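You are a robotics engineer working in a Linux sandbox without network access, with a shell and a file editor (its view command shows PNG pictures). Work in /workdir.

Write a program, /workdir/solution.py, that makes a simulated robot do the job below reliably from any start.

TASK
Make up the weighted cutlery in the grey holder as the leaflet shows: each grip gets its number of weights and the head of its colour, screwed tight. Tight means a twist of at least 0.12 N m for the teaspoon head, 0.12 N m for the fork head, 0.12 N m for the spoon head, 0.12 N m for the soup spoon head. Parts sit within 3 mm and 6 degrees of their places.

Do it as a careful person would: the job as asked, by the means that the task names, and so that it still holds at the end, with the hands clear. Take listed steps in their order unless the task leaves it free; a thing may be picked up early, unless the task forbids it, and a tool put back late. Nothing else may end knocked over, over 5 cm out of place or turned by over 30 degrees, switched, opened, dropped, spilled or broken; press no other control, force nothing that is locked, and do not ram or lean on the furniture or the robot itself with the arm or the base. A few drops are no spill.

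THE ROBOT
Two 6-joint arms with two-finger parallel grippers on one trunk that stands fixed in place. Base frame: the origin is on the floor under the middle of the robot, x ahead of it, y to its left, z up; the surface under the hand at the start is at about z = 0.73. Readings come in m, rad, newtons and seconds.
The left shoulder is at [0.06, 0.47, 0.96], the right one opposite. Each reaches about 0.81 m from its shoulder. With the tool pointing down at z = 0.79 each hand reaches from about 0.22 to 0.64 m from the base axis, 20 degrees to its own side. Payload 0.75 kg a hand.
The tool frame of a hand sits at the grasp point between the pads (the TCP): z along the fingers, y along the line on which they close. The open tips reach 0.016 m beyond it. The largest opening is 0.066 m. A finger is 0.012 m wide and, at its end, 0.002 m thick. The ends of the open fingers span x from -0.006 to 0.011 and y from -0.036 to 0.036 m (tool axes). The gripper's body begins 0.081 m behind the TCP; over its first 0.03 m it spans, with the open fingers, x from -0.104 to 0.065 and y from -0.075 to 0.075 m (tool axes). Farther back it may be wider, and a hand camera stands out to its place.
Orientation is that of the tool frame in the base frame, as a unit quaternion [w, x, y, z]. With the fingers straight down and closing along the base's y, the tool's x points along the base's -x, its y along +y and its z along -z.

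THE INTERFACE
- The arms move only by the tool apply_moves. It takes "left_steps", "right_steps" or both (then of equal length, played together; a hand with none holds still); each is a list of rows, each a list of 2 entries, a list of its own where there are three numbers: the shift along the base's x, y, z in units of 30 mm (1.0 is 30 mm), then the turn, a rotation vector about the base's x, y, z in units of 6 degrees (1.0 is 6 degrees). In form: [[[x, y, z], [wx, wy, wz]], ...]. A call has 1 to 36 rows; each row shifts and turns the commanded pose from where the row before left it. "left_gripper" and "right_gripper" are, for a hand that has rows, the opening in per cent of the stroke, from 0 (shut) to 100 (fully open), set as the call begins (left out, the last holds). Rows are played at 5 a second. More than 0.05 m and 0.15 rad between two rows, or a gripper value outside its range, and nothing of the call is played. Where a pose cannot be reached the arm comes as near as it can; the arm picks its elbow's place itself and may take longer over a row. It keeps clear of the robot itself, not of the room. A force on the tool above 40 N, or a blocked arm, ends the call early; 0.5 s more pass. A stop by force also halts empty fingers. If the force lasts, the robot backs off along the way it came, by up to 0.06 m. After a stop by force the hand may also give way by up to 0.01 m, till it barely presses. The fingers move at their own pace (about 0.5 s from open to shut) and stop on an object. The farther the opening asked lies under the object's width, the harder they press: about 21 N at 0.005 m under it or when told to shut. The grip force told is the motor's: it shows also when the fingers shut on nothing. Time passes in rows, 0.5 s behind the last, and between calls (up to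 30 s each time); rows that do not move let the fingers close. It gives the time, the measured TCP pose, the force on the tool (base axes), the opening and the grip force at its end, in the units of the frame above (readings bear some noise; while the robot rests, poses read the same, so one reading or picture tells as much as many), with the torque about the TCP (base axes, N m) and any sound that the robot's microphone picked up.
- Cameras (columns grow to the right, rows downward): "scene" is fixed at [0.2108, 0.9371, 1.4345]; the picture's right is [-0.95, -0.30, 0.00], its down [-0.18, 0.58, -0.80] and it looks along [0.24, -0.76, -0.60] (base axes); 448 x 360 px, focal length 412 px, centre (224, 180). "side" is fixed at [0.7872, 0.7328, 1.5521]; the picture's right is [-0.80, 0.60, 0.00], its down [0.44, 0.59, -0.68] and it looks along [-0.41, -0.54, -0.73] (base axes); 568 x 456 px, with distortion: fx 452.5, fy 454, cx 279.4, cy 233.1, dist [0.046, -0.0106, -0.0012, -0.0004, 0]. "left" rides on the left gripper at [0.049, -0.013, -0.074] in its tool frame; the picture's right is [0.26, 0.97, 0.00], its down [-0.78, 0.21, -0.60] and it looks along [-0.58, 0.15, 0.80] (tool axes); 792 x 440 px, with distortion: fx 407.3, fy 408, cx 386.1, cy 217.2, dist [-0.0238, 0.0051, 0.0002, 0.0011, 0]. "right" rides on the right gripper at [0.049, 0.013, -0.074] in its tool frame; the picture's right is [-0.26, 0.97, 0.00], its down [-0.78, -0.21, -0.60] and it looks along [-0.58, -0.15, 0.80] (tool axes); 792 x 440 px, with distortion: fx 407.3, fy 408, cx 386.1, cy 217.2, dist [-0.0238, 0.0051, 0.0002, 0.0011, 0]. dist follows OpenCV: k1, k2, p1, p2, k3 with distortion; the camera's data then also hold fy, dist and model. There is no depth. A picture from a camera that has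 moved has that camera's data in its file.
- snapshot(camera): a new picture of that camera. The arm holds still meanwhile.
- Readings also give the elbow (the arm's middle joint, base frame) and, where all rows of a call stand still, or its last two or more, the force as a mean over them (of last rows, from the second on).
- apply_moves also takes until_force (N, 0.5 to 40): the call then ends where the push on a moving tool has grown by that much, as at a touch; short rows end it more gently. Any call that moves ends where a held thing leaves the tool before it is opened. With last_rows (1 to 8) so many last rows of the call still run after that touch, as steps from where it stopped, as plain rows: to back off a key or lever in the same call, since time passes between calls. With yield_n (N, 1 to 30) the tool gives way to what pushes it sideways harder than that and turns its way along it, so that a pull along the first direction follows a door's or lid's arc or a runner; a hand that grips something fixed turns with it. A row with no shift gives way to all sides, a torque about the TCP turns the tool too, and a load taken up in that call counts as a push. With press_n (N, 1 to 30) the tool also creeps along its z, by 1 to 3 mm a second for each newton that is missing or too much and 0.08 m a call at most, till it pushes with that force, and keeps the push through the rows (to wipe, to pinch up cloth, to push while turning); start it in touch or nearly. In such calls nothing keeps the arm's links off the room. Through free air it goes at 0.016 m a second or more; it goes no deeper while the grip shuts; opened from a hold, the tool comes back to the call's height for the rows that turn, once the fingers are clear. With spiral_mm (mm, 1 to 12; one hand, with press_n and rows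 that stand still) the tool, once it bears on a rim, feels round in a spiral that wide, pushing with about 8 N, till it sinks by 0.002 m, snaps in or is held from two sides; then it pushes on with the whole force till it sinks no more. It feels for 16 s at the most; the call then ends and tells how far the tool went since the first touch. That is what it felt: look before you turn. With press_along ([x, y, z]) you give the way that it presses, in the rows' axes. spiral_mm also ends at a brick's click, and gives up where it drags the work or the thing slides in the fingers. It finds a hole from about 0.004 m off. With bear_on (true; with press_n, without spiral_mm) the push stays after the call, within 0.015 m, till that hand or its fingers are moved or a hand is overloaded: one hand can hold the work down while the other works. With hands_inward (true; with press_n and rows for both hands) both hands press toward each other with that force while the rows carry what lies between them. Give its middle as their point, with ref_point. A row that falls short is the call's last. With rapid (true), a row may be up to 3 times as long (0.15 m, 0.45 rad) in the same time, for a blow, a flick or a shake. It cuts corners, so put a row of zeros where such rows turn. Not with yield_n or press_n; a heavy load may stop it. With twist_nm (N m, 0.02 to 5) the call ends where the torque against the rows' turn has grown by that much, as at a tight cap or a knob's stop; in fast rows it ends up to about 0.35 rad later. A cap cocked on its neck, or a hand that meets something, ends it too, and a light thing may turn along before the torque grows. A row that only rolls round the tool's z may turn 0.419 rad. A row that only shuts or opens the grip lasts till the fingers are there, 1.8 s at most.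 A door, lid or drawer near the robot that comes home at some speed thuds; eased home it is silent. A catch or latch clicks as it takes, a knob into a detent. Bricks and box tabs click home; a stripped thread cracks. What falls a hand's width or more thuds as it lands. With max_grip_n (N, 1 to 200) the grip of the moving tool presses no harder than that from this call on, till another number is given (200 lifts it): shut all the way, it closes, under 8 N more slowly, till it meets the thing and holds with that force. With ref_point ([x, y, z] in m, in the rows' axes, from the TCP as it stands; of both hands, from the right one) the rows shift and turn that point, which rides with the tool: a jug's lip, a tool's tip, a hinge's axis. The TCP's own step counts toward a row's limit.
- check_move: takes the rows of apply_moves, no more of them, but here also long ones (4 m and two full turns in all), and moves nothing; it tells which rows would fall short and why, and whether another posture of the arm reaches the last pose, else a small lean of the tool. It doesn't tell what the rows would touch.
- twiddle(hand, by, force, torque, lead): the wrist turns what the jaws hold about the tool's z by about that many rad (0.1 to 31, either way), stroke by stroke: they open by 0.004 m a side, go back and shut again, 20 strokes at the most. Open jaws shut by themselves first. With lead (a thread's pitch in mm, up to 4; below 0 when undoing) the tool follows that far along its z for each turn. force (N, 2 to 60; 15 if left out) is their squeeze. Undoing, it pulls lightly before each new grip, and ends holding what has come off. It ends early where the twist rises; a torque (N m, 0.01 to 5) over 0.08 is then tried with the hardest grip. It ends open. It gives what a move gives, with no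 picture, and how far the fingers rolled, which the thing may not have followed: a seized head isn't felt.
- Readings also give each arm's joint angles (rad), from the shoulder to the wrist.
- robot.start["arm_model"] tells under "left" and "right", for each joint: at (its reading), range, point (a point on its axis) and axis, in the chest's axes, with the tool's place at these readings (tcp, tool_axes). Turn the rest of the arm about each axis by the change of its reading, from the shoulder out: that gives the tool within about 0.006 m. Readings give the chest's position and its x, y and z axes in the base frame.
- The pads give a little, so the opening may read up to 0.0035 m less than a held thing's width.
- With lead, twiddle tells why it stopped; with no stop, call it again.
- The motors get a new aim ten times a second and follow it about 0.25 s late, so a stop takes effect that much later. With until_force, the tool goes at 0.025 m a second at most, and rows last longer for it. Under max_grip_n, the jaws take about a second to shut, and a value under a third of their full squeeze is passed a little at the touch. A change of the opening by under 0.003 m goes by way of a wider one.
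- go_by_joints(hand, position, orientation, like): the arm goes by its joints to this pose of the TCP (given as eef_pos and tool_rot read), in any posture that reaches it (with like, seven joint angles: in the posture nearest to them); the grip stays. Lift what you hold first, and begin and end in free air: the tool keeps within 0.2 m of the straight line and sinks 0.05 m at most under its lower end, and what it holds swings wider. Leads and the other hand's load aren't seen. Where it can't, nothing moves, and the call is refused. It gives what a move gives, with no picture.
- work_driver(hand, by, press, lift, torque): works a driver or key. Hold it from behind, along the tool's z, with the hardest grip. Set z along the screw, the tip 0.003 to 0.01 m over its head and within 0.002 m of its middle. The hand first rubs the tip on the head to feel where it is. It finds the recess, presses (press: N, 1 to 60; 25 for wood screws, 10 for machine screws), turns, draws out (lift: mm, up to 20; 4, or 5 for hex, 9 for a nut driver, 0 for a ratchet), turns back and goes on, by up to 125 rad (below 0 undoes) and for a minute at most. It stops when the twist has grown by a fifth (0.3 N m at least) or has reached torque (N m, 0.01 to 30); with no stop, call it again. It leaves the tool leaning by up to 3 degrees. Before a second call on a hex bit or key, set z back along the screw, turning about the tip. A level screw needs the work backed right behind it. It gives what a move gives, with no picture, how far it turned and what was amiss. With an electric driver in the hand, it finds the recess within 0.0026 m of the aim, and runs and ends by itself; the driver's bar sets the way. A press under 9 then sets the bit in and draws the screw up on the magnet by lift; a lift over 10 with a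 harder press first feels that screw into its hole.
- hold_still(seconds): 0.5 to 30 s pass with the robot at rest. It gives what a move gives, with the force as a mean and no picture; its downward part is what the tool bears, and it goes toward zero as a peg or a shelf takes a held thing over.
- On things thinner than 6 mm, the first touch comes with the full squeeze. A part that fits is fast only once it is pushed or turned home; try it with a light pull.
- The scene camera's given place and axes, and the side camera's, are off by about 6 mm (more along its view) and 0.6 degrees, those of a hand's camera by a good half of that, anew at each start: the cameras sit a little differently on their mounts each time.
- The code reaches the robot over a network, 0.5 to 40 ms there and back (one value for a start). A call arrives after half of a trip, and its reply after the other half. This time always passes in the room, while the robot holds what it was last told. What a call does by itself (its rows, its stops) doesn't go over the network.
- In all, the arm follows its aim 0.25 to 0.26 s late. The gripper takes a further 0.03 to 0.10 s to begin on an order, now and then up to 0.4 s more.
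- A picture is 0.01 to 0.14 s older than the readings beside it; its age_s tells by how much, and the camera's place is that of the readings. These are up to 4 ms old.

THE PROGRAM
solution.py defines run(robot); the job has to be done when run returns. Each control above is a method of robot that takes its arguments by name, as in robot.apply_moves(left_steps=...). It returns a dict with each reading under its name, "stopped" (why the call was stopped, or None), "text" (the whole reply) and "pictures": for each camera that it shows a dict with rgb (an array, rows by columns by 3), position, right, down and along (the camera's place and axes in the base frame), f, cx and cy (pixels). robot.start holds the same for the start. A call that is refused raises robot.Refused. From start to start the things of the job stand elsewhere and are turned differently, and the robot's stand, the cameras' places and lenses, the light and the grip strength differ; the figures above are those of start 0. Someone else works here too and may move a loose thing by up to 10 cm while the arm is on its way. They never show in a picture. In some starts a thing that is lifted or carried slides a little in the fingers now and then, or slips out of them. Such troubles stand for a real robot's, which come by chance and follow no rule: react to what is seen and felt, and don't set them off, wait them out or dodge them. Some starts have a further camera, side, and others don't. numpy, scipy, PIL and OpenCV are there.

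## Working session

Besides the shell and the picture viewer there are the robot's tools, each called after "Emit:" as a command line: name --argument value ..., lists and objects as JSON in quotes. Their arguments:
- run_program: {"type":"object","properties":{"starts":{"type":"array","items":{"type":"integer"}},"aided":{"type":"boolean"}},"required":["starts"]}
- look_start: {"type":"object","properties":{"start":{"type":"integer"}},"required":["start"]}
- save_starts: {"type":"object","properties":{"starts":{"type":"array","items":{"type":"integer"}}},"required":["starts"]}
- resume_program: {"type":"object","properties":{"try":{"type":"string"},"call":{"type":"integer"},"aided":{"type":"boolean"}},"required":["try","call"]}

Start 0 reads:
time: 0.0
left_eef_pos: [0.4314, 0.2558, 0.9949]
left_tool_rot: [-0.007, 0.002, 1.0, 0.004]
left_force: [-0.2, -0.1, -0.4]
left_torque: [0.01, 0.03, -0.02]
left_grip_width: 0.0661
left_grip_force: 0.1
left_joint angles: [0.522, 0.26, 0.0, 1.445, 0.002, 1.452, 0.518]
left_elbow: [0.1796, 0.4015, 1.2333]
right_eef_pos: [0.3309, -0.1189, 1.0004]
right_tool_rot: [-0.007, -0.002, 1.0, -0.005]
right_force: [0.3, 0.1, 0.1]
right_torque: [0.05, -0.01, 0.0]
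right_grip_width: 0.0663
right_grip_force: 0.1
right_joint angles: [0.911, 0.309, 0.0, 1.353, 0.003, 1.497, 0.908]
right_elbow: [0.1505, -0.3517, 1.2273]
chest position: [0.0001, -0.0, 0.9601]
chest axes: [[1.0, 0.0, 0.0], [0.0, 1.0, 0.0], [0.0, 0.0, 1.0]]
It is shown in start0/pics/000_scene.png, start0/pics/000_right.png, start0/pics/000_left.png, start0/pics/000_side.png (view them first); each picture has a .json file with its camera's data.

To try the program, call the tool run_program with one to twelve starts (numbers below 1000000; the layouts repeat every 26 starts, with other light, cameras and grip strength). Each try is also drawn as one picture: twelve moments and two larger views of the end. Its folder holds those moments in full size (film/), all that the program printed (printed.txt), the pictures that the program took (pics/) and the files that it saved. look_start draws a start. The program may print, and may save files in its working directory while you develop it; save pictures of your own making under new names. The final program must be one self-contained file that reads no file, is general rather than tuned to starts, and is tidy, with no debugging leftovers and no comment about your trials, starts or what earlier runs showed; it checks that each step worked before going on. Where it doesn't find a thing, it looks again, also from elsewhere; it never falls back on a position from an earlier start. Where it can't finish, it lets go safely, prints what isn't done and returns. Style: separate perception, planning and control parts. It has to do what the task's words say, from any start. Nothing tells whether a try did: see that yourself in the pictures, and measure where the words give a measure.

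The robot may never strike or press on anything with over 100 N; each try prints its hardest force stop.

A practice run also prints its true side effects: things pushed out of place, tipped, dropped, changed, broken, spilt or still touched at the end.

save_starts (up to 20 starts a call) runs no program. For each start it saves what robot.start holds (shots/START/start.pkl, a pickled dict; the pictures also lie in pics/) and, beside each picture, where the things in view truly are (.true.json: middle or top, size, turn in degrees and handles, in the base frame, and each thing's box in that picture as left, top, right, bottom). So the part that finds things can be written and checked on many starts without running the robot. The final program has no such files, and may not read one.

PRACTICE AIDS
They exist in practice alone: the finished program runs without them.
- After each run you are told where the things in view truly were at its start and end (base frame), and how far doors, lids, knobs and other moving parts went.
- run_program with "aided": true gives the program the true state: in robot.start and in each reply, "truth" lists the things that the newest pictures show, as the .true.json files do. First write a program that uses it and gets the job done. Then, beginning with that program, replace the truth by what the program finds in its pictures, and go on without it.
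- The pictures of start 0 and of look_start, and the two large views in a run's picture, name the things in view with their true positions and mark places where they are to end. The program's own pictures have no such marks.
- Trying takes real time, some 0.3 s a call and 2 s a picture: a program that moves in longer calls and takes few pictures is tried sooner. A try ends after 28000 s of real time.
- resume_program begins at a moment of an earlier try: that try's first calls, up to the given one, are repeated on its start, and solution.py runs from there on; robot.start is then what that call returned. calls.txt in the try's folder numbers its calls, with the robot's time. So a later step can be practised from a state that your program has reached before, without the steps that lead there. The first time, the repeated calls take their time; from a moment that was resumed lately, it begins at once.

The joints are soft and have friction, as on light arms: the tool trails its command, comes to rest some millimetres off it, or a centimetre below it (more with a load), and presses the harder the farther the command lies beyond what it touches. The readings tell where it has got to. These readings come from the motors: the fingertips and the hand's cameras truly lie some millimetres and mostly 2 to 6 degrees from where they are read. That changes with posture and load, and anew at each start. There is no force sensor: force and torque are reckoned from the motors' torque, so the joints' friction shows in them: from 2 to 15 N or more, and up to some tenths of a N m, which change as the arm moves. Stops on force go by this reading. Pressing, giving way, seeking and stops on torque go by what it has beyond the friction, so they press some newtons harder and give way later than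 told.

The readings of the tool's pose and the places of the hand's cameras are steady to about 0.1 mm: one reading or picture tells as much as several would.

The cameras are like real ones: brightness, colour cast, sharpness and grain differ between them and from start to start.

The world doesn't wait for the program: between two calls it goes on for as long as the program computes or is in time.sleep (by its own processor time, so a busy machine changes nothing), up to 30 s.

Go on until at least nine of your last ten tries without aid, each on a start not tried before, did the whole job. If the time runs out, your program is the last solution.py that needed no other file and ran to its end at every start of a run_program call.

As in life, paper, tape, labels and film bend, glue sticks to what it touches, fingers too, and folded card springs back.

```bash
cd /workdir; ls -laR . | head -60; nproc; free -g; python3 -c "import sys, numpy, scipy, cv2, PIL; print(sys.version, numpy.__version__, scipy.__version__, cv2.__version__, PIL.__version__)"; pip list 2>/dev/null | head -80
```

```text
.:
total 16
drwxr-xr-x  4 agent agent 4096 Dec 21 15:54 .
drwxr-xr-x 22 root  root  4096 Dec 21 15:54 ..
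drwxr-xr-x  2 agent agent 4096 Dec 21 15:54 pics
drwxr-xr-x  3 agent agent 4096 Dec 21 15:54 start0

./pics:
total 8
drwxr-xr-x 2 agent agent 4096 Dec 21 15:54 .
drwxr-xr-x 4 agent agent 4096 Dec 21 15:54 ..

./start0:
total 12
drwxr-xr-x 3 agent agent 4096 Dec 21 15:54 .
drwxr-xr-x 4 agent agent 4096 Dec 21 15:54 ..
drwxr-xr-x 2 agent agent 4096 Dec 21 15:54 pics

./start0/pics:
total 1416
drwxr-xr-x 2 agent agent   4096 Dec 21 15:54 .
drwxr-xr-x 3 agent agent   4096 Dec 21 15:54 ..
-rw-r--r-- 1 agent agent    274 Jan  1  1970 000_left.json
-rw-r--r-- 1 agent agent 428200 Jan  1  1970 000_left.png
-rw-r--r-- 1 agent agent    277 Jan  1  1970 000_right.json
-rw-r--r-- 1 agent agent 388279 Jan  1  1970 000_right.png
-rw-r--r-- 1 agent agent    199 Jan  1  1970 000_scene.json
-rw-r--r-- 1 agent agent 235793 Jan  1  1970 000_scene.png
-rw-r--r-- 1 agent agent    276 Jan  1  1970 000_side.json
-rw-r--r-- 1 agent agent 368180 Jan  1  1970 000_side.png
2
               total        used        free      shared  buff/cache   available
Mem:               3           0           3           0           0           3
Swap:              0           0           0
3.13.15 (main, Aug  5 2026, 12:25:43) [GCC 15.3.0] 2.3.5 1.16.1 4.12.0 12.3.0
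```

View /workdir/start0/pics/000_scene.png

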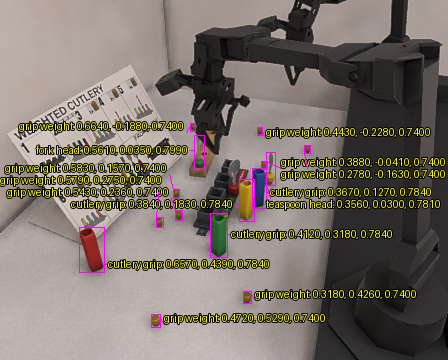

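View /workdir/start0/pics/000_right.png

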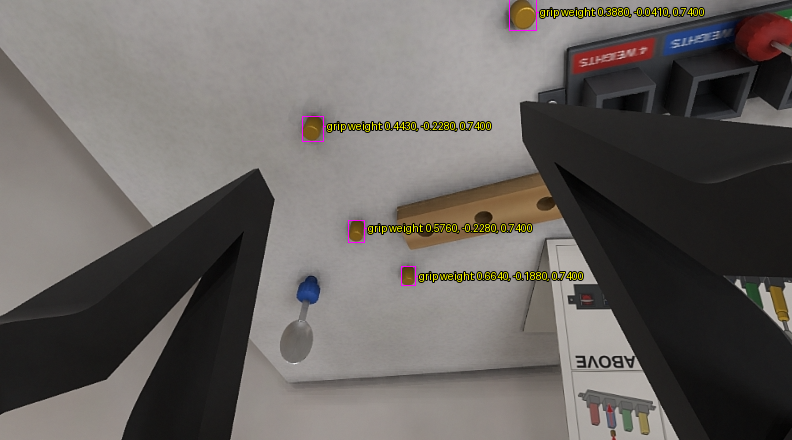

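View /workdir/start0/pics/000_left.png

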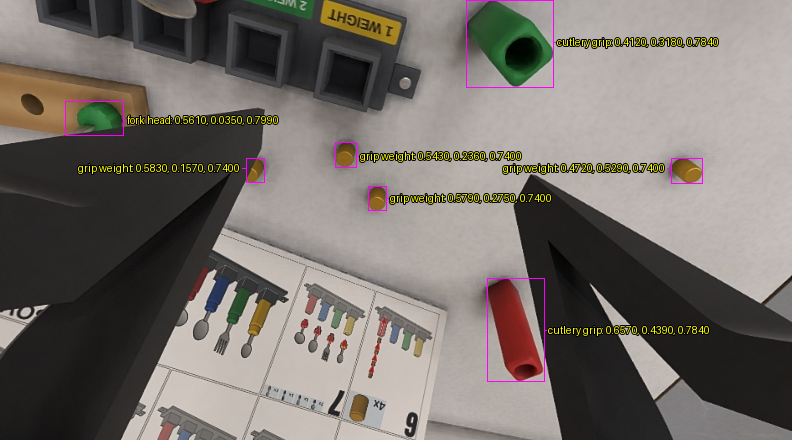

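View /workdir/start0/pics/000_side.png

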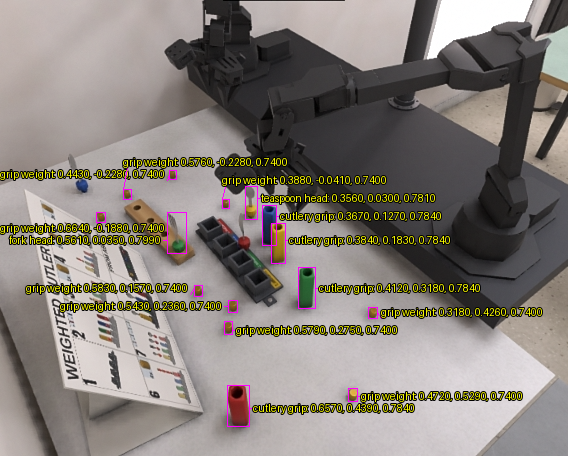

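Emit:
save_starts --starts '[0,1,2,3,4,5,6,7,8,9,10,11,12]'

```text
shots/0: start.pkl, pics/000_scene.true.json, pics/000_right.true.json, pics/000_left.true.json, pics/000_side.true.json
shots/1: start.pkl, pics/000_scene.true.json, pics/000_right.true.json, pics/000_left.true.json, pics/000_side.true.json
shots/2: start.pkl, pics/000_scene.true.json, pics/000_right.true.json, pics/000_left.true.json, pics/000_side.true.json
shots/3: start.pkl, pics/000_scene.true.json, pics/000_right.true.json, pics/000_left.true.json, pics/000_side.true.json
shots/4: start.pkl, pics/000_scene.true.json, pics/000_right.true.json, pics/000_left.true.json, pics/000_side.true.json
shots/5: start.pkl, pics/000_scene.true.json, pics/000_right.true.json, pics/000_left.true.json, pics/000_side.true.json
shots/6: start.pkl, pics/000_scene.true.json, pics/000_right.true.json, pics/000_left.true.json, pics/000_side.true.json
shots/7: start.pkl, pics/000_scene.true.json, pics/000_right.true.json, pics/000_left.true.json, pics/000_side.true.json
shots/8: start.pkl, pics/000_scene.true.json, pics/000_right.true.json, pics/000_left.true.json, pics/000_side.true.json
shots/9: start.pkl, pics/000_scene.true.json, pics/000_right.true.json, pics/000_left.true.json, pics/000_side.true.json
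shots/10: start.pkl, pics/000_scene.true.json, pics/000_right.true.json, pics/000_left.true.json, pics/000_side.true.json
shots/11: start.pkl, pics/000_scene.true.json, pics/000_right.true.json, pics/000_left.true.json, pics/000_side.true.json
shots/12: start.pkl, pics/000_scene.true.json, pics/000_right.true.json, pics/000_left.true.json, pics/000_side.true.json
```

```bash
cd /workdir; cat start0/pics/*.json
```

```text
{"position": [0.3849, 0.2425, 1.07], "right": [-0.2534, 0.9674, 0.0104], "down": [0.7844, 0.1992, 0.5875], "along": [0.5662, 0.1569, -0.8091], "f": 407.3, "cx": 386.1, "cy": 217.2, "fy": 408.0, "dist": [-0.0238, 0.0051, 0.0002, 0.0011, 0], "model": "radial", "age_s": 0.056}{"position": [0.2838, -0.1049, 1.0757], "right": [0.2522, 0.9676, -0.014], "down": [0.7843, -0.1959, 0.5887], "along": [0.5668, -0.1594, -0.8082], "f": 407.3, "cx": 386.1, "cy": 217.2, "fy": 408.0, "dist": [-0.0238, 0.0051, 0.0002, 0.0011, 0], "model": "radial", "age_s": 0.04}{"position": [0.2108, 0.9371, 1.4345], "right": [-0.9545, -0.2982, 0.0], "down": [-0.1802, 0.5768, -0.7968], "along": [0.2376, -0.7605, -0.6043], "f": 411.9, "cx": 224.0, "cy": 180.0, "age_s": 0.099}{"position": [0.7872, 0.7328, 1.5521], "right": [-0.7999, 0.6001, 0.0], "down": [0.4394, 0.5857, -0.681], "along": [-0.4087, -0.5448, -0.7322], "f": 452.5, "cx": 279.4, "cy": 233.1, "fy": 454.0, "dist": [0.046, -0.0106, -0.0012, -0.0004, 0], "model": "radial", "age_s": 0.116}
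```

Emit:
save_starts --starts '[13,14,15,16,17,18,19,20,21,22,23,24,25]'

```text
shots/13: start.pkl, pics/000_scene.true.json, pics/000_right.true.json, pics/000_left.true.json, pics/000_side.true.json
shots/14: start.pkl, pics/000_scene.true.json, pics/000_right.true.json, pics/000_left.true.json, pics/000_side.true.json
shots/15: start.pkl, pics/000_scene.true.json, pics/000_right.true.json, pics/000_left.true.json, pics/000_side.true.json
shots/16: start.pkl, pics/000_scene.true.json, pics/000_right.true.json, pics/000_left.true.json, pics/000_side.true.json
shots/17: start.pkl, pics/000_scene.true.json, pics/000_right.true.json, pics/000_left.true.json, pics/000_side.true.json
shots/18: start.pkl, pics/000_scene.true.json, pics/000_right.true.json, pics/000_left.true.json, pics/000_side.true.json
shots/19: start.pkl, pics/000_scene.true.json, pics/000_right.true.json, pics/000_left.true.json, pics/000_side.true.json
shots/20: start.pkl, pics/000_scene.true.json, pics/000_right.true.json, pics/000_left.true.json, pics/000_side.true.json
shots/21: start.pkl, pics/000_scene.true.json, pics/000_right.true.json, pics/000_left.true.json, pics/000_side.true.json
shots/22: start.pkl, pics/000_scene.true.json, pics/000_right.true.json, pics/000_left.true.json, pics/000_side.true.json
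shots/23: start.pkl, pics/000_scene.true.json, pics/000_right.true.json, pics/000_left.true.json, pics/000_side.true.json
shots/24: start.pkl, pics/000_scene.true.json, pics/000_right.true.json, pics/000_left.true.json, pics/000_side.true.json
shots/25: start.pkl, pics/000_scene.true.json, pics/000_right.true.json, pics/000_left.true.json, pics/000_side.true.json
```

```bash
cd /workdir; ls shots/0 shots/0/pics; cat shots/0/pics/000_side.true.json; echo; python3 -c "
import pickle
d=pickle.load(open('shots/0/start.pkl','rb'))
for k,v in d.items():
    if k=='pictures':
        for c,p in v.items(): print(c,{a:(b if a!='rgb' else b.shape) for a,b in p.items()})
    else: print(k,':',v)
"
```

```text
shots/0:
pics
start.pkl

shots/0/pics:
000_left.json
000_left.png
000_left.true.json
000_right.json
000_right.png
000_right.true.json
000_scene.json
000_scene.png
000_scene.true.json
000_side.json
000_side.png
000_side.true.json
{"time_s": 0.0, "things": [{"name": "cutlery grip", "centre": [0.384, 0.183, 0.784], "size": [0.028, 0.028, 0.108], "yaw": -23.0, "tilt": 0, "foot_top_z": [0.73, 0.838], "box": [271, 223, 285, 263]}, {"name": "grip weight", "centre": [0.443, -0.228, 0.74], "size": [0.016, 0.016, 0.02], "yaw": -121.0, "tilt": 0, "foot_top_z": [0.73, 0.75], "box": [169, 170, 176, 179]}, {"name": "cutlery grip", "centre": [0.412, 0.318, 0.784], "size": [0.028, 0.028, 0.108], "yaw": -119.0, "tilt": 0, "foot_top_z": [0.73, 0.838], "box": [298, 267, 315, 308]}, {"name": "grip weight", "centre": [0.543, 0.236, 0.74], "size": [0.016, 0.016, 0.02], "yaw": 174.0, "tilt": 0, "foot_top_z": [0.73, 0.75], "box": [228, 300, 237, 312]}, {"name": "grip weight", "centre": [0.664, -0.188, 0.74], "size": [0.016, 0.016, 0.02], "yaw": 42.0, "tilt": 0, "foot_top_z": [0.73, 0.75], "box": [96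, 212, 105, 222]}, {"name": "cutlery grip", "centre": [0.367, 0.127, 0.784], "size": [0.028, 0.028, 0.108], "yaw": 34.0, "tilt": 0, "foot_top_z": [0.73, 0.838], "box": [262, 205, 276, 245]}, {"name": "grip weight", "centre": [0.318, 0.426, 0.74], "size": [0.016, 0.016, 0.02], "yaw": -53.0, "tilt": 0, "foot_top_z": [0.73, 0.75], "box": [368, 307, 377, 318]}, {"name": "grip weight", "centre": [0.388, -0.041, 0.74], "size": [0.016, 0.016, 0.02], "yaw": -118.0, "tilt": 0, "foot_top_z": [0.73, 0.75], "box": [222, 199, 229, 208]}, {"name": "grip weight", "centre": [0.472, 0.529, 0.74], "size": [0.016, 0.016, 0.02], "yaw": 69.0, "tilt": 0, "foot_top_z": [0.73, 0.75], "box": [348, 388, 357, 401]}, {"name": "cutlery grip", "centre": [0.657, 0.439, 0.784], "size": [0.028, 0.028, 0.108], "yaw": -129.0, "tilt": 0, "foot_top_z": [0.73, 0.838], "box": [227, 385, 249, 426]}, {"name": "grip weight", "centre": [0.576, -0.228, 0.74], "size": [0.016, 0.016, 0.02], "yaw": 152.0, "tilt": 0, "foot_top_z": [0.73, 0.75], "box": [123, 189, 131, 199]}, {"name": "grip weight", "centre": [0.579, 0.275, 0.74], "size": [0.016, 0.016, 0.02], "yaw": 40.0, "tilt": 0, "foot_top_z": [0.73, 0.75], "box": [224, 321, 232, 334]}, {"name": "grip weight", "centre": [0.278, -0.163, 0.74], "size": [0.016, 0.016, 0.02], "yaw": 180.0, "tilt": 0, "foot_top_z": [0.73, 0.75]}, {"name": "grip weight", "centre": [0.583, 0.157, 0.74], "size": [0.016, 0.016, 0.02], "yaw": 173.0, "tilt": 0, "foot_top_z": [0.73, 0.75], "box": [194, 285, 202, 296]}, {"name": "teaspoon head", "centre": [0.356, 0.03, 0.781], "size": [0.028, 0.028, 0.103], "yaw": -52.0, "tilt": 0, "foot_top_z": [0.73, 0.833], "box": [245, 186, 257, 219]}, {"name": "fork head", "centre": [0.561, 0.035, 0.799], "size": [0.028, 0.028, 0.123], "yaw": -84.0, "tilt":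 0, "foot_top_z": [0.738, 0.861], "box": [167, 212, 186, 253]}]}
stopped : None
text : time: 0.0
left_eef_pos: [0.4314, 0.2558, 0.9949]
left_tool_rot: [-0.007, 0.002, 1.0, 0.004]
left_force: [-0.2, -0.1, -0.4]
left_torque: [0.01, 0.03, -0.02]
left_grip_width: 0.0661
left_grip_force: 0.1
left_joint angles: [0.522, 0.26, 0.0, 1.445, 0.002, 1.452, 0.518]
left_elbow: [0.1796, 0.4015, 1.2333]
right_eef_pos: [0.3309, -0.1189, 1.0004]
right_tool_rot: [-0.007, -0.002, 1.0, -0.005]
right_force: [0.3, 0.1, 0.1]
right_torque: [0.05, -0.01, 0.0]
right_grip_width: 0.0663
right_grip_force: 0.1
right_joint angles: [0.911, 0.309, 0.0, 1.353, 0.003, 1.497, 0.908]
right_elbow: [0.1505, -0.3517, 1.2273]
chest position: [0.0001, -0.0, 0.9601]
chest axes: [[1.0, 0.0, 0.0], [0.0, 1.0, 0.0], [0.0, 0.0, 1.0]]
time : 0.0
left_eef_pos : [0.4314, 0.2558, 0.9949]
left_tool_rot : [-0.007, 0.002, 1.0, 0.004]
left_force : [-0.2, -0.1, -0.4]
left_torque : [0.01, 0.03, -0.02]
left_grip_width : 0.0661
left_grip_force : 0.1
left_joint angles : [0.522, 0.26, 0.0, 1.445, 0.002, 1.452, 0.518]
left_elbow : [0.1796, 0.4015, 1.2333]
right_eef_pos : [0.3309, -0.1189, 1.0004]
right_tool_rot : [-0.007, -0.002, 1.0, -0.005]
right_force : [0.3, 0.1, 0.1]
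right_torque : [0.05, -0.01, 0.0]
right_grip_width : 0.0663
right_grip_force : 0.1
right_joint angles : [0.911, 0.309, 0.0, 1.353, 0.003, 1.497, 0.908]
right_elbow : [0.1505, -0.3517, 1.2273]
chest position : [0.0001, -0.0, 0.9601]
chest axes : [[1.0, 0.0, 0.0], [0.0, 1.0, 0.0], [0.0, 0.0, 1.0]]
scene {'position': array([0.2108, 0.9371, 1.4345]), 'right': array([-0.9545, -0.2982,  0.    ]), 'down': array([-0.1802,  0.5768, -0.7968]), 'along': array([ 0.2376, -0.7605, -0.6043]), 'f': 411.9, 'cx': 224.0, 'cy': 180.0, 'age_s': 0.099, 'rgb': (360, 448, 3)}
right {'position': array([ 0.2838, -0.1049,  1.0757]), 'right': array([ 0.2522,  0.9676, -0.014 ]), 'down': array([ 0.7843, -0.1959,  0.5887]), 'along': array([ 0.5668, -0.1594, -0.8082]), 'f': 407.3, 'cx': 386.1, 'cy': 217.2, 'fy': 408.0, 'dist': array([-0.0238,  0.0051,  0.0002,  0.0011,  0.    ]), 'model': 'radial', 'age_s': 0.04, 'rgb': (440, 792, 3)}
left {'position': array([0.3849, 0.2425, 1.07  ]), 'right': array([-0.2534,  0.9674,  0.0104]), 'down': array([0.7844, 0.1992, 0.5875]), 'along': array([ 0.5662,  0.1569, -0.8091]), 'f': 407.3, 'cx': 386.1, 'cy': 217.2, 'fy': 408.0, 'dist': array([-0.0238,  0.0051,  0.0002,  0.0011,  0.    ]), 'model': 'radial', 'age_s': 0.056, 'rgb': (440, 792, 3)}
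side {'position': array([0.7872, 0.7328, 1.5521]), 'right': array([-0.7999,  0.6001,  0.    ]), 'down': array([ 0.4394,  0.5857, -0.681 ]), 'along': array([-0.4087, -0.5448, -0.7322]), 'f': 452.5, 'cx': 279.4, 'cy': 233.1, 'fy': 454.0, 'dist': array([ 0.046 , -0.0106, -0.0012, -0.0004,  0.    ]), 'model': 'radial', 'age_s': 0.116, 'rgb': (456, 568, 3)}
arm_model : {'left': {'at': [0.52255, 0.26005, 0.0, 1.44478, 0.00122, 1.45264, 0.51836], 'range': [[-3.05433, 3.05433], [-1.81514, 1.22173], [0.0, 0.0], [0.03491, 3.10669], [-3.05433, 3.05433], [-1.8326, 2.19911], [-3.05433, 3.05433]], 'point': [[0.06, 0.47, -0.0481], [0.06, 0.47, 0.0], [0.06, 0.47, 0.0], [0.1767, 0.4028, 0.2746], [0.3485, 0.3039, 0.2479], [0.4344, 0.2544, 0.2345], [0.4328, 0.2551, 0.1298]], 'axis': [[0.0, 0.0, -1.0], [0.4991, 0.8666, 0.0], [0.0, 0.0, 0.0], [0.4991, 0.8666, 0.0], [-0.8588, 0.4946, 0.1337], [0.4989, 0.8666, -0.0013], [0.0144, -0.0068, 0.9999]], 'slides': [False, False, False, False, False, False, False], 'tcp': [0.4315, 0.2558, 0.0348], 'tool_axes': [[-0.9999, 0.0032, 0.0137], [0.0033, 1.0, 0.0068], [-0.0136, 0.0068, -0.9999]]}, 'right': {'at': [0.91176, 0.30962, 0.0, 1.35263, 0.00419, 1.49679, 0.90722], 'range': [[-3.05433, 3.05433], [-1.81514, 1.22173], [0.0, 0.0], [0.03491, 3.10669], [-3.05433, 3.05433], [-1.8326, 2.19911], [-3.05433, 3.05433]], 'point': [[0.06, -0.47, -0.048], [0.06, -0.47, 0.0], [0.06, -0.47, 0.0], [0.1507, -0.3529, 0.2676], [0.2727, -0.1954, 0.2493], [0.3336, -0.1167, 0.2402], [0.3322, -0.1179, 0.1354]], 'axis': [[0.0, 0.0, 1.0], [-0.7906, 0.6123, 0.0], [0.0, 0.0, 0.0], [-0.7906, 0.6123, 0.0], [0.6098, 0.7873, -0.0914], [-0.7904, 0.6126, 0.0041], [-0.014, -0.0112, -0.9998]], 'slides': [False, False, False, False, False, False, False], 'tcp': [0.3309, -0.1189, 0.0405],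 'tool_axes': [[-0.9999, -0.0033, 0.0132], [-0.0035, 0.9999, -0.0112], [-0.0132, -0.0112, -0.9999]]}}
```

```bash
cd /workdir; mkdir -p tools tmp; cat > tools/lib.py <<'E'
import pickle, json, glob, os, numpy as np, cv2
from PIL import Image
def load(s): return pickle.load(open(f'/workdir/shots/{s}/start.pkl','rb'))
def truth(s):
    out=[]
    for f in glob.glob(f'/workdir/shots/{s}/pics/*.true.json'):
        for t in json.load(open(f))['things']:
            if not any(o['name']==t['name'] and np.allclose(o.get('centre',o.get('top')),t.get('centre',t.get('top')),atol=1e-3) for o in out): out.append(t)
    return out
def sheet(ims,cols,path,scale=1,labels=None):
    h=max(i.shape[0] for i in ims); w=max(i.shape[1] for i in ims)
    rows=(len(ims)+cols-1)//cols
    S=np.zeros((rows*h,cols*w,3),np.uint8)
    for k,i in enumerate(ims):
        i=np.ascontiguousarray(i)
        if labels: 
            i=i.copy(); cv2.putText(i,str(labels[k]),(4,16),0,0.55,(255,0,255),2)
        S[k//cols*h:k//cols*h+i.shape[0],k%cols*w:k%cols*w+i.shape[1]]=i
    if scale!=1: S=cv2.resize(S,None,fx=scale,fy=scale,interpolation=cv2.INTER_CUBIC if scale>1 else cv2.INTER_AREA)
    Image.fromarray(S).save(path)
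E
python3 -c "
import sys; sys.path.insert(0,'tools')
from lib import *
for s in range(26):
    d=load(s); print(s, {c:p['rgb'].shape[:2] for c,p in d['pictures'].items()}, d['pictures']['scene']['position'], d['left_eef_pos'], d['right_eef_pos'], d['chest position'])
    T=truth(s)
    print('   nW',sum(t['name']=='grip weight' for t in T), set(round(t['tilt']) for t in T if t['name']=='grip weight'))
    for t in T:
        if t['name']!='grip weight': print('    ',{k:v for k,v in t.items() if k!='box'})
" | head -150
```

```text
0 {'scene': (360, 448), 'right': (440, 792), 'left': (440, 792), 'side': (456, 568)} [0.2108 0.9371 1.4345] [0.4314, 0.2558, 0.9949] [0.3309, -0.1189, 1.0004] [0.0001, -0.0, 0.9601]
   nW 10 {0}
     {'name': 'cutlery grip', 'centre': [0.384, 0.183, 0.784], 'size': [0.028, 0.028, 0.108], 'yaw': -23.0, 'tilt': 0, 'foot_top_z': [0.73, 0.838]}
     {'name': 'cutlery grip', 'centre': [0.412, 0.318, 0.784], 'size': [0.028, 0.028, 0.108], 'yaw': -119.0, 'tilt': 0, 'foot_top_z': [0.73, 0.838]}
     {'name': 'cutlery grip', 'centre': [0.367, 0.127, 0.784], 'size': [0.028, 0.028, 0.108], 'yaw': 34.0, 'tilt': 0, 'foot_top_z': [0.73, 0.838]}
     {'name': 'cutlery grip', 'centre': [0.657, 0.439, 0.784], 'size': [0.028, 0.028, 0.108], 'yaw': -129.0, 'tilt': 0, 'foot_top_z': [0.73, 0.838]}
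     {'name': 'teaspoon head', 'centre': [0.356, 0.03, 0.781], 'size': [0.028, 0.028, 0.103], 'yaw': -52.0, 'tilt': 0, 'foot_top_z': [0.73, 0.833]}
     {'name': 'fork head', 'centre': [0.561, 0.035, 0.799], 'size': [0.028, 0.028, 0.123], 'yaw': -84.0, 'tilt': 0, 'foot_top_z': [0.738, 0.861]}
1 {'scene': (360, 448), 'right': (440, 792), 'left': (440, 792), 'side': (456, 568)} [0.1418 0.1372 1.8101] [0.2681, 0.1082, 1.0609] [0.3946, -0.2247, 0.9769] [-0.0001, 0.0, 0.9601]
   nW 10 {0}
     {'name': 'cutlery grip', 'centre': [0.43, 0.33, 0.784], 'size': [0.028, 0.028, 0.108], 'yaw': 118.0, 'tilt': 0, 'foot_top_z': [0.73, 0.838]}
     {'name': 'cutlery grip', 'centre': [0.347, 0.186, 0.784], 'size': [0.028, 0.028, 0.108], 'yaw': -10.0, 'tilt': 0, 'foot_top_z': [0.73, 0.838]}
     {'name': 'cutlery grip', 'centre': [0.397, 0.059, 0.784], 'size': [0.028, 0.028, 0.108], 'yaw': -133.0, 'tilt': 0, 'foot_top_z': [0.73, 0.838]}
     {'name': 'cutlery grip', 'centre': [0.455, 0.034, 0.784], 'size': [0.028, 0.028, 0.108], 'yaw': -41.0, 'tilt': 0, 'foot_top_z': [0.73, 0.838]}
     {'name': 'teaspoon head', 'centre': [0.398, -0.187, 0.781], 'size': [0.028, 0.028, 0.103], 'yaw': -124.0, 'tilt': 0, 'foot_top_z': [0.73, 0.833]}
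     {'name': 'fork head', 'centre': [0.634, -0.252, 0.799], 'size': [0.028, 0.028, 0.123], 'yaw': -90.0, 'tilt': 0, 'foot_top_z': [0.738, 0.861]}
2 {'scene': (360, 448), 'right': (440, 792), 'left': (440, 792), 'side': (456, 568)} [ 0.3078 -0.6012  1.6851] [0.3363, 0.1066, 1.006] [0.3489, -0.23, 1.043] [0.0, 0.0001, 0.9599]
   nW 10 {0}
     {'name': 'cutlery grip', 'centre': [0.406, 0.216, 0.784], 'size': [0.028, 0.028, 0.108], 'yaw': -126.0, 'tilt': 0, 'foot_top_z': [0.73, 0.838]}
     {'name': 'cutlery grip', 'centre': [0.494, 0.286, 0.784], 'size': [0.028, 0.028, 0.108], 'yaw': 40.0, 'tilt': 0, 'foot_top_z': [0.73, 0.838]}
     {'name': 'cutlery grip', 'centre': [0.504, 0.35, 0.784], 'size': [0.028, 0.028, 0.108], 'yaw': 10.0, 'tilt': 0, 'foot_top_z': [0.73, 0.838]}
     {'name': 'cutlery grip', 'centre': [0.601, 0.065, 0.784], 'size': [0.028, 0.028, 0.108], 'yaw': 109.0, 'tilt': 0, 'foot_top_z': [0.73, 0.838]}
     {'name': 'teaspoon head', 'centre': [0.517, -0.211, 0.781], 'size': [0.028, 0.028, 0.103], 'yaw': -88.0, 'tilt': 0, 'foot_top_z': [0.73, 0.833]}
     {'name': 'fork head', 'centre': [0.591, -0.143, 0.799], 'size': [0.028, 0.028, 0.123], 'yaw': -93.0, 'tilt': 0, 'foot_top_z': [0.738, 0.861]}
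3 {'scene': (360, 448), 'right': (440, 792), 'left': (440, 792), 'side': (456, 568)} [0.3463 0.5963 1.6313] [0.2681, 0.108, 1.0751] [0.328, -0.1293, 1.0409] [-0.0001, 0.0001, 0.9601]
   nW 10 {0}
     {'name': 'cutlery grip', 'centre': [0.476, 0.356, 0.784], 'size': [0.028, 0.028, 0.108], 'yaw': 144.0, 'tilt': 0, 'foot_top_z': [0.73, 0.838]}
     {'name': 'cutlery grip', 'centre': [0.57, 0.423, 0.784], 'size': [0.028, 0.028, 0.108], 'yaw': -64.0, 'tilt': 0, 'foot_top_z': [0.73, 0.838]}
     {'name': 'cutlery grip', 'centre': [0.609, -0.02, 0.784], 'size': [0.028, 0.028, 0.108], 'yaw': -164.0, 'tilt': 0, 'foot_top_z': [0.73, 0.838]}
     {'name': 'cutlery grip', 'centre': [0.556, 0.239, 0.784], 'size': [0.028, 0.028, 0.108], 'yaw': -24.0, 'tilt': 0, 'foot_top_z': [0.73, 0.838]}
     {'name': 'teaspoon head', 'centre': [0.358, -0.133, 0.781], 'size': [0.028, 0.028, 0.103], 'yaw': 46.0, 'tilt': 0, 'foot_top_z': [0.73, 0.833]}
     {'name': 'fork head', 'centre': [0.594, -0.136, 0.799], 'size': [0.028, 0.028, 0.123], 'yaw': -103.0, 'tilt': 0, 'foot_top_z': [0.738, 0.861]}
4 {'scene': (360, 448), 'right': (440, 792), 'left': (440, 792), 'side': (456, 568)} [0.0235 0.8555 1.393 ] [0.3548, 0.2209, 1.0567] [0.3285, -0.1268, 1.0006] [-0.0001, -0.0001, 0.9599]
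   nW 10 {0}
     {'name': 'cutlery grip', 'centre': [0.355, 0.244, 0.784], 'size': [0.028, 0.028, 0.108], 'yaw': 152.0, 'tilt': 0, 'foot_top_z': [0.73, 0.838]}
     {'name': 'cutlery grip', 'centre': [0.385, 0.394, 0.784], 'size': [0.028, 0.028, 0.108], 'yaw': 178.0, 'tilt': 0, 'foot_top_z': [0.73, 0.838]}
     {'name': 'cutlery grip', 'centre': [0.701, 0.519, 0.784], 'size': [0.028, 0.028, 0.108], 'yaw': -25.0, 'tilt': 0, 'foot_top_z': [0.73, 0.838]}
     {'name': 'cutlery grip', 'centre': [0.426, 0.187, 0.784], 'size': [0.028, 0.028, 0.108], 'yaw': -85.0, 'tilt': 0, 'foot_top_z': [0.73, 0.838]}
     {'name': 'teaspoon head', 'centre': [0.606, 0.074, 0.781], 'size': [0.028, 0.028, 0.103], 'yaw': -146.0, 'tilt': 0, 'foot_top_z': [0.73, 0.833]}
     {'name': 'fork head', 'centre': [0.59, -0.094, 0.799], 'size': [0.028, 0.028, 0.123], 'yaw': -91.0, 'tilt': 0, 'foot_top_z': [0.738, 0.861]}
5 {'scene': (360, 448), 'right': (440, 792), 'left': (440, 792), 'side': (456, 568)} [0.2117 0.2784 1.7959] [0.2599, 0.126, 1.0764] [0.3097, -0.1698, 1.0517] [0.0001, -0.0001, 0.9599]
   nW 10 {0}
     {'name': 'cutlery grip', 'centre': [0.45, 0.23, 0.784], 'size': [0.028, 0.028, 0.108], 'yaw': 82.0, 'tilt': 0, 'foot_top_z': [0.73, 0.838]}
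     {'name': 'cutlery grip', 'centre': [0.443, 0.312, 0.784], 'size': [0.028, 0.028, 0.108], 'yaw': -126.0, 'tilt': 0, 'foot_top_z': [0.73, 0.838]}
     {'name': 'cutlery grip', 'centre': [0.603, 0.079, 0.784], 'size': [0.028, 0.028, 0.108], 'yaw': -126.0, 'tilt': 0, 'foot_top_z': [0.73, 0.838]}
     {'name': 'cutlery grip', 'centre': [0.35, 0.305, 0.784], 'size': [0.028, 0.028, 0.108], 'yaw': -117.0, 'tilt': 0, 'foot_top_z': [0.73, 0.838]}
     {'name': 'teaspoon head', 'centre': [0.666, 0.048, 0.781], 'size': [0.028, 0.028, 0.103], 'yaw': -11.0, 'tilt': 0, 'foot_top_z': [0.73, 0.833]}
     {'name': 'fork head', 'centre': [0.524, -0.221, 0.799], 'size': [0.028, 0.028, 0.123], 'yaw': -86.0, 'tilt': 0, 'foot_top_z': [0.738, 0.861]}
6 {'scene': (360, 448), 'right': (440, 792), 'left': (440, 792), 'side': (456, 568)} [0.109  0.7508 1.4024] [0.3247, 0.139, 1.0247] [0.2691, -0.6344, 1.043] [-0.0, -0.0, 0.96]
   nW 10 {0}
     {'name': 'cutlery grip', 'centre': [0.397, 0.319, 0.784], 'size': [0.028, 0.028, 0.108], 'yaw': 174.0, 'tilt': 0, 'foot_top_z': [0.73, 0.838]}
     {'name': 'cutlery grip', 'centre': [0.397, 0.401, 0.784], 'size': [0.028, 0.028, 0.108], 'yaw': -22.0, 'tilt': 0, 'foot_top_z': [0.73, 0.838]}
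     {'name': 'cutlery grip', 'centre': [0.333, 0.023, 0.784], 'size': [0.028, 0.028, 0.108], 'yaw': 167.0, 'tilt': 0, 'foot_top_z': [0.73, 0.838]}
     {'name': 'cutlery grip', 'centre': [0.526, 0.204, 0.784], 'size': [0.028, 0.028, 0.108], 'yaw': 103.0, 'tilt': 0, 'foot_top_z': [0.73, 0.838]}
     {'name': 'teaspoon head', 'centre': [0.389, 0.028, 0.781], 'size': [0.028, 0.028, 0.103], 'yaw': -105.0, 'tilt': 0, 'foot_top_z': [0.73, 0.833]}
     {'name': 'fork head', 'centre': [0.527, -0.186, 0.799], 'size': [0.028, 0.028, 0.123], 'yaw': -83.0, 'tilt': 0, 'foot_top_z': [0.738, 0.861]}
7 {'scene': (360, 448), 'right': (440, 792), 'left': (440, 792), 'side': (456, 568)} [0.1155 0.7532 1.4684] [0.2874, 0.019, 1.0375] [0.3726, -0.2469, 1.0313] [-0.0002, 0.0, 0.96]
   nW 10 {0}
     {'name': 'cutlery grip', 'centre': [0.401, 0.175, 0.784], 'size': [0.028, 0.028, 0.108], 'yaw': -114.0, 'tilt': 0, 'foot_top_z': [0.73, 0.838]}
     {'name': 'cutlery grip', 'centre': [0.507, 0.371, 0.784], 'size': [0.028, 0.028, 0.108], 'yaw': 30.0, 'tilt': 0, 'foot_top_z': [0.73, 0.838]}
     {'name': 'cutlery grip', 'centre': [0.519, -0.156, 0.784], 'size': [0.028, 0.028, 0.108], 'yaw': -90.0, 'tilt': 0, 'foot_top_z': [0.73, 0.838]}
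     {'name': 'cutlery grip', 'centre': [0.54, 0.464, 0.784], 'size': [0.028, 0.028, 0.108], 'yaw': 16.0, 'tilt': 0, 'foot_top_z': [0.73, 0.838]}
     {'name': 'teaspoon head', 'centre': [0.657, -0.282, 0.781], 'size': [0.028, 0.028, 0.103], 'yaw': -17.0, 'tilt': 0, 'foot_top_z': [0.73, 0.833]}
     {'name': 'fork head', 'centre': [0.578, -0.179, 0.799], 'size': [0.028, 0.028, 0.123], 'yaw': -87.0, 'tilt': 0, 'foot_top_z': [0.738, 0.861]}
8 {'scene': (360, 448), 'right': (440, 792), 'left': (440, 792), 'side': (456, 568)} [0.0407 0.4214 1.8558] [0.3646, 0.2021, 0.9858] [0.2744, -0.0867, 1.0628] [0.0001, -0.0, 0.9601]
   nW 10 {0}
     {'name': 'cutlery grip', 'centre': [0.506, 0.358, 0.784], 'size': [0.028, 0.028, 0.108], 'yaw': 97.0, 'tilt': 0, 'foot_top_z': [0.73, 0.838]}
     {'name': 'cutlery grip', 'centre': [0.314, 0.46, 0.784], 'size': [0.028, 0.028, 0.108], 'yaw': -116.0, 'tilt': 0, 'foot_top_z': [0.73, 0.838]}
     {'name': 'cutlery grip', 'centre': [0.469, 0.457, 0.784], 'size': [0.028, 0.028, 0.108], 'yaw': -107.0, 'tilt': 0, 'foot_top_z': [0.73, 0.838]}
     {'name': 'cutlery grip', 'centre': [0.575, 0.36, 0.784], 'size': [0.028, 0.028, 0.108], 'yaw': 39.0, 'tilt': 0, 'foot_top_z': [0.73, 0.838]}
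     {'name': 'teaspoon head', 'centre': [0.345, 0.098, 0.744], 'size': [0.028, 0.028, 0.103], 'yaw': -96.0, 'tilt': 90, 'foot_top_z': [0.724, 0.764]}
     {'name': 'fork head', 'centre': [0.569, -0.062, 0.799], 'size': [0.028, 0.028, 0.123], 'yaw': -91.0, 'tilt': 0, 'foot_top_z': [0.738, 0.861]}
9 {'scene': (360, 448), 'right': (440, 792), 'left': (440, 792), 'side': (456, 568)} [0.3086 0.706  1.5423] [0.4198, 0.2215, 0.9784] [0.338, -0.096, 0.9834] [-0.0, 0.0001, 0.9602]
   nW 10 {0}
     {'name': 'cutlery grip', 'centre': [0.48, 0.361, 0.784], 'size': [0.028, 0.028, 0.108], 'yaw': 57.0, 'tilt': 0, 'foot_top_z': [0.73, 0.838]}
     {'name': 'cutlery grip', 'centre': [0.557, 0.149, 0.784], 'size': [0.028, 0.028, 0.108], 'yaw': 11.0, 'tilt': 0, 'foot_top_z': [0.73, 0.838]}
     {'name': 'cutlery grip', 'centre': [0.427, 0.367, 0.784], 'size': [0.028, 0.028, 0.108], 'yaw': -79.0, 'tilt': 0, 'foot_top_z': [0.73, 0.838]}
     {'name': 'cutlery grip', 'centre': [0.275, 0.123, 0.784], 'size': [0.028, 0.028, 0.108], 'yaw': 42.0, 'tilt': 0, 'foot_top_z': [0.73, 0.838]}
     {'name': 'teaspoon head', 'centre': [0.744, -0.303, 0.781], 'size': [0.028, 0.028, 0.103], 'yaw': 124.0, 'tilt': 0, 'foot_top_z': [0.73, 0.833]}
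     {'name': 'fork head', 'centre': [0.61, -0.152, 0.799], 'size': [0.028, 0.028, 0.123], 'yaw': -91.0, 'tilt': 0, 'foot_top_z': [0.738, 0.861]}
10 {'scene': (360, 448), 'right': (440, 792), 'left': (440, 792), 'side': (456, 568)} [0.1433 0.2622 1.7304] [0.3553, 0.2194, 0.9857] [0.2831, -0.0525, 1.0726] [-0.0, -0.0001, 0.96]
   nW 10 {0}
     {'name': 'cutlery grip', 'centre': [0.452, 0.405, 0.784], 'size': [0.028, 0.028, 0.108], 'yaw': 92.0, 'tilt': 0, 'foot_top_z': [0.73, 0.838]}
     {'name': 'cutlery grip', 'centre': [0.332, 0.414, 0.784], 'size': [0.028, 0.028, 0.108], 'yaw': -171.0, 'tilt': 0, 'foot_top_z': [0.73, 0.838]}
     {'name': 'cutlery grip', 'centre': [0.57, 0.077, 0.784], 'size': [0.028, 0.028, 0.108], 'yaw': 69.0, 'tilt': 0, 'foot_top_z': [0.73, 0.838]}
     {'name': 'cutlery grip', 'centre': [0.571, 0.475, 0.784], 'size': [0.028, 0.028, 0.108], 'yaw': 175.0, 'tilt': 0, 'foot_top_z': [0.73, 0.838]}
     {'name': 'teaspoon head', 'centre': [0.53, -0.289, 0.781], 'size': [0.028, 0.028, 0.103], 'yaw': -172.0, 'tilt': 0, 'foot_top_z': [0.73, 0.833]}
     {'name': 'fork head', 'centre': [0.587, -0.043, 0.799], 'size': [0.028, 0.028, 0.123], 'yaw': -108.0, 'tilt': 0, 'foot_top_z': [0.738, 0.861]}
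11 {'scene': (360, 448), 'right': (440, 792), 'left': (440, 792), 'side': (456, 568)} [0.1043 0.8902 1.1934] [0.3335, 0.1158, 1.0042] [0.3734, -0.1845, 0.9805] [-0.0002, -0.0, 0.9601]
   nW 10 {0}
     {'name': 'cutlery grip', 'centre': [0.581, -0.022, 0.784], 'size': [0.028, 0.028, 0.108], 'yaw': -34.0, 'tilt': 0, 'foot_top_z': [0.73, 0.838]}
     {'name': 'cutlery grip', 'centre': [0.482, 0.19, 0.784], 'size': [0.028, 0.028, 0.108], 'yaw': -166.0, 'tilt': 0, 'foot_top_z': [0.73, 0.838]}
     {'name': 'cutlery grip', 'centre': [0.579, 0.483, 0.784], 'size': [0.028, 0.028, 0.108], 'yaw': 32.0, 'tilt': 0, 'foot_top_z': [0.73, 0.838]}
     {'name': 'cutlery grip', 'centre': [0.622, 0.309, 0.784], 'size': [0.028, 0.028, 0.108], 'yaw': 146.0, 'tilt': 0, 'foot_top_z': [0.73, 0.838]}
     {'name': 'teaspoon head', 'centre': [0.565, -0.413, 0.781], 'size': [0.028, 0.028, 0.103], 'yaw': -116.0, 'tilt': 0, 'foot_top_z': [0.73, 0.833]}
     {'name': 'fork head', 'centre': [0.562, -0.121, 0.799], 'size': [0.028, 0.028, 0.123], 'yaw': -107.0, 'tilt': 0, 'foot_top_z': [0.738, 0.861]}
12 {'scene': (360, 448), 'right': (440, 792), 'left': (440, 792), 'side': (456, 568)} [0.0695 0.7458 1.3503] [0.3689, 0.1953, 1.0086] [0.3361, -0.1047, 0.9962] [-0.0001, -0.0, 0.9601]
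   nW 10 {0}
     {'name': 'cutlery grip', 'centre': [0.48, 0.31, 0.784], 'size': [0.028, 0.028, 0.108], 'yaw': -62.0, 'tilt': 0, 'foot_top_z': [0.73, 0.838]}
     {'name': 'cutlery grip', 'centre': [0.332, 0.323, 0.784], 'size': [0.028, 0.028, 0.108], 'yaw': -168.0, 'tilt': 0, 'foot_top_z': [0.73, 0.838]}
     {'name': 'cutlery grip', 'centre': [0.407, 0.344, 0.784], 'size': [0.028, 0.028, 0.108], 'yaw': 110.0, 'tilt': 0, 'foot_top_z': [0.73, 0.838]}
     {'name': 'cutlery grip', 'centre': [0.309, 0.269, 0.784], 'size': [0.028, 0.028, 0.108], 'yaw': -89.0, 'tilt': 0, 'foot_top_z': [0.73, 0.838]}
     {'name': 'teaspoon head', 'centre': [0.365, -0.313, 0.781], 'size': [0.028, 0.028, 0.103], 'yaw': 42.0, 'tilt': 0, 'foot_top_z': [0.73, 0.833]}
     {'name': 'fork head', 'centre': [0.535, -0.098, 0.799], 'size': [0.028, 0.028, 0.123], 'yaw': -86.0, 'tilt': 0, 'foot_top_z': [0.738, 0.861]}
13 {'scene': (360, 448), 'right': (440, 792), 'left': (440, 792), 'side': (456, 568)} [ 0.4352 -0.5327  1.5559] [0.3628, 0.2059, 0.9825] [0.3236, -0.1401, 1.042] [-0.0, -0.0001, 0.9601]
   nW 10 {0}
     {'name': 'cutlery grip', 'centre': [0.523, 0.191, 0.784], 'size': [0.028, 0.028, 0.108], 'yaw': -49.0, 'tilt': 0, 'foot_top_z': [0.73, 0.838]}
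     {'name': 'cutlery grip', 'centre': [0.573, 0.399, 0.784], 'size': [0.028, 0.028, 0.108], 'yaw': 120.0, 'tilt': 0, 'foot_top_z': [0.73, 0.838]}
     {'name': 'cutlery grip', 'centre': [0.389, 0.335, 0.784], 'size': [0.028, 0.028, 0.108], 'yaw': -157.0, 'tilt': 0, 'foot_top_z': [0.73, 0.838]}
     {'name': 'cutlery grip', 'centre': [0.607, 0.244, 0.784], 'size': [0.028, 0.028, 0.108], 'yaw': 7.0, 'tilt': 0, 'foot_top_z': [0.73, 0.838]}
     {'name': 'teaspoon head', 'centre': [0.63, 0.048, 0.781], 'size': [0.028, 0.028, 0.103], 'yaw': -179.0, 'tilt': 0, 'foot_top_z': [0.73, 0.833]}
     {'name': 'fork head', 'centre': [0.545, -0.122, 0.799], 'size': [0.028, 0.028, 0.123], 'yaw': -82.0, 'tilt': 0, 'foot_top_z': [0.738, 0.861]}
14 {'scene': (360, 448), 'right': (440, 792), 'left': (440, 792), 'side': (456, 568)} [0.1188 0.8993 1.4751] [0.3303, 0.1237, 1.0492] [0.383, -0.1627, 0.9816] [0.0001, 0.0, 0.9601]
   nW 10 {0}
     {'name': 'cutlery grip', 'centre': [0.508, 0.523, 0.784], 'size': [0.028, 0.028, 0.108], 'yaw': 158.0, 'tilt': 0, 'foot_top_z': [0.73, 0.838]}
     {'name': 'cutlery grip', 'centre': [0.549, 0.111, 0.784], 'size': [0.028, 0.028, 0.108], 'yaw': 35.0, 'tilt': 0, 'foot_top_z': [0.73, 0.838]}
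     {'name': 'cutlery grip', 'centre': [0.329, 0.226, 0.784], 'size': [0.028, 0.028, 0.108], 'yaw': 94.0, 'tilt': 0, 'foot_top_z': [0.73, 0.838]}
     {'name': 'cutlery grip', 'centre': [0.67, 0.266, 0.784], 'size': [0.028, 0.028, 0.108], 'yaw': 99.0, 'tilt': 0, 'foot_top_z': [0.73, 0.838]}
     {'name': 'teaspoon head', 'centre': [0.422, -0.159, 0.781], 'size': [0.028, 0.028, 0.103], 'yaw': 73.0, 'tilt': 0, 'foot_top_z': [0.73, 0.833]}
     {'name': 'fork head', 'centre': [0.514, -0.184, 0.799], 'size': [0.028, 0.028, 0.123], 'yaw': -76.0, 'tilt': 0, 'foot_top_z': [0.738, 0.861]}
15 {'scene': (360, 448), 'right': (440, 792), 'left': (440, 792), 'side': (456, 568)} [0.1586 0.7278 1.3809] [0.3332, 0.1158, 0.994] [0.3203, -0.1487, 1.0173] [0.0, 0.0002, 0.9601]
   nW 10 {0}
     {'name': 'cutlery grip', 'centre': [0.499, 0.295, 0.784], 'size': [0.028, 0.028, 0.108], 'yaw': -31.0, 'tilt': 0, 'foot_top_z': [0.73, 0.838]}
     {'name': 'cutlery grip', 'centre': [0.592, -0.014, 0.784], 'size': [0.028, 0.028, 0.108], 'yaw': -29.0, 'tilt': 0, 'foot_top_z': [0.73, 0.838]}
     {'name': 'cutlery grip', 'centre': [0.653, 0.407, 0.784], 'size': [0.028, 0.028, 0.108], 'yaw': 38.0, 'tilt': 0, 'foot_top_z': [0.73, 0.838]}
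     {'name': 'cutlery grip', 'centre': [0.365, 0.116, 0.784], 'size': [0.028, 0.028, 0.108], 'yaw': 143.0, 'tilt': 0, 'foot_top_z': [0.73, 0.838]}
     {'name': 'teaspoon head', 'centre': [0.382, -0.117, 0.781], 'size': [0.028, 0.028, 0.103], 'yaw': 43.0, 'tilt': 0, 'foot_top_z': [0.73, 0.833]}
     {'name': 'fork head', 'centre': [0.48, -0.28, 0.799], 'size': [0.028, 0.028, 0.123], 'yaw': -92.0, 'tilt': 0, 'foot_top_z': [0.738, 0.861]}
16 {'scene': (360, 448), 'right': (440, 792), 'left': (440, 792), 'side': (456, 568)} [0.0875 0.6945 1.5314] [0.2766, 0.083, 1.0638] [0.4296, -0.2627, 1.0186] [0.0001, 0.0001, 0.96]
   nW 10 {0}
     {'name': 'cutlery grip', 'centre': [0.363, 0.275, 0.784], 'size': [0.028, 0.028, 0.108], 'yaw': 113.0, 'tilt': 0, 'foot_top_z': [0.73, 0.838]}
     {'name': 'cutlery grip', 'centre': [0.587, 0.351, 0.784], 'size': [0.028, 0.028, 0.108], 'yaw': 51.0, 'tilt': 0, 'foot_top_z': [0.73, 0.838]}
     {'name': 'cutlery grip', 'centre': [0.574, 0.106, 0.784], 'size': [0.028, 0.028, 0.108], 'yaw': 42.0, 'tilt': 0, 'foot_top_z': [0.73, 0.838]}
     {'name': 'cutlery grip', 'centre': [0.523, 0.388, 0.784], 'size': [0.028, 0.028, 0.108], 'yaw': -149.0, 'tilt': 0, 'foot_top_z': [0.73, 0.838]}
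     {'name': 'teaspoon head', 'centre': [0.461, -0.304, 0.781], 'size': [0.028, 0.028, 0.103], 'yaw': 169.0, 'tilt': 0, 'foot_top_z': [0.73, 0.833]}
     {'name': 'fork head', 'centre': [0.563, -0.164, 0.799], 'size': [0.028, 0.028, 0.123], 'yaw': -92.0, 'tilt': 0, 'foot_top_z': [0.738, 0.861]}
17 {'scene': (360, 448), 'right': (440, 792), 'left': (440, 792), 'side': (456, 568)} [ 0.7481 -0.4059  1.5303] [0.3063, 0.176, 1.078] [0.3347, -0.1101, 0.9954] [-0.0, -0.0001, 0.96]
   nW 10 {0}
     {'name': 'cutlery grip', 'centre': [0.587, 0.305, 0.784], 'size': [0.028, 0.028, 0.108], 'yaw': 121.0, 'tilt': 0, 'foot_top_z': [0.73, 0.838]}
     {'name': 'cutlery grip', 'centre': [0.418, 0.22, 0.784], 'size': [0.028, 0.028, 0.108], 'yaw': 112.0, 'tilt': 0, 'foot_top_z': [0.73, 0.838]}
     {'name': 'cutlery grip', 'centre': [0.522, -0.035, 0.784], 'size': [0.028, 0.028, 0.108], 'yaw': 35.0, 'tilt': 0, 'foot_top_z': [0.73, 0.838]}
     {'name': 'cutlery grip', 'centre': [0.458, 0.519, 0.784], 'size': [0.028, 0.028, 0.108], 'yaw': 51.0, 'tilt': 0, 'foot_top_z': [0.73, 0.838]}
     {'name': 'teaspoon head', 'centre': [0.466, -0.113, 0.781], 'size': [0.028, 0.028, 0.103], 'yaw': -175.0, 'tilt': 0, 'foot_top_z': [0.73, 0.833]}
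     {'name': 'fork head', 'centre': [0.55, -0.117, 0.799], 'size': [0.028, 0.028, 0.123], 'yaw': -90.0, 'tilt': 0, 'foot_top_z': [0.738, 0.861]}
18 {'scene': (360, 448), 'right': (440, 792), 'left': (440, 792), 'side': (456, 568)} [0.5975 0.975  1.058 ] [0.3315, 0.1199, 0.9927] [0.3691, -0.1939, 0.9796] [0.0001, -0.0002, 0.9599]
   nW 10 {0}
     {'name': 'cutlery grip', 'centre': [0.558, 0.336, 0.784], 'size': [0.028, 0.028, 0.108], 'yaw': -22.0, 'tilt': 0, 'foot_top_z': [0.73, 0.838]}
     {'name': 'cutlery grip', 'centre': [0.523, 0.392, 0.784], 'size': [0.028, 0.028, 0.108], 'yaw': 83.0, 'tilt': 0, 'foot_top_z': [0.73, 0.838]}
     {'name': 'cutlery grip', 'centre': [0.634, 0.263, 0.784], 'size': [0.028, 0.028, 0.108], 'yaw': 125.0, 'tilt': 0, 'foot_top_z': [0.73, 0.838]}
     {'name': 'cutlery grip', 'centre': [0.367, 0.208, 0.784], 'size': [0.028, 0.028, 0.108], 'yaw': 138.0, 'tilt': 0, 'foot_top_z': [0.73, 0.838]}Exception ignored on flushing sys.stdout:
BrokenPipeError: [Errno 32] Broken pipe
```

```bash
cd /workdir; python3 -c "
import sys; sys.path.insert(0,'tools')
from lib import *
d=load(0)
for c in d['pictures']: sheet([d['pictures'][c]['rgb']],1,f'tmp/s0_{c}.png',2 if c in('left','right') else 3)
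"
```

```text
(no output)
```

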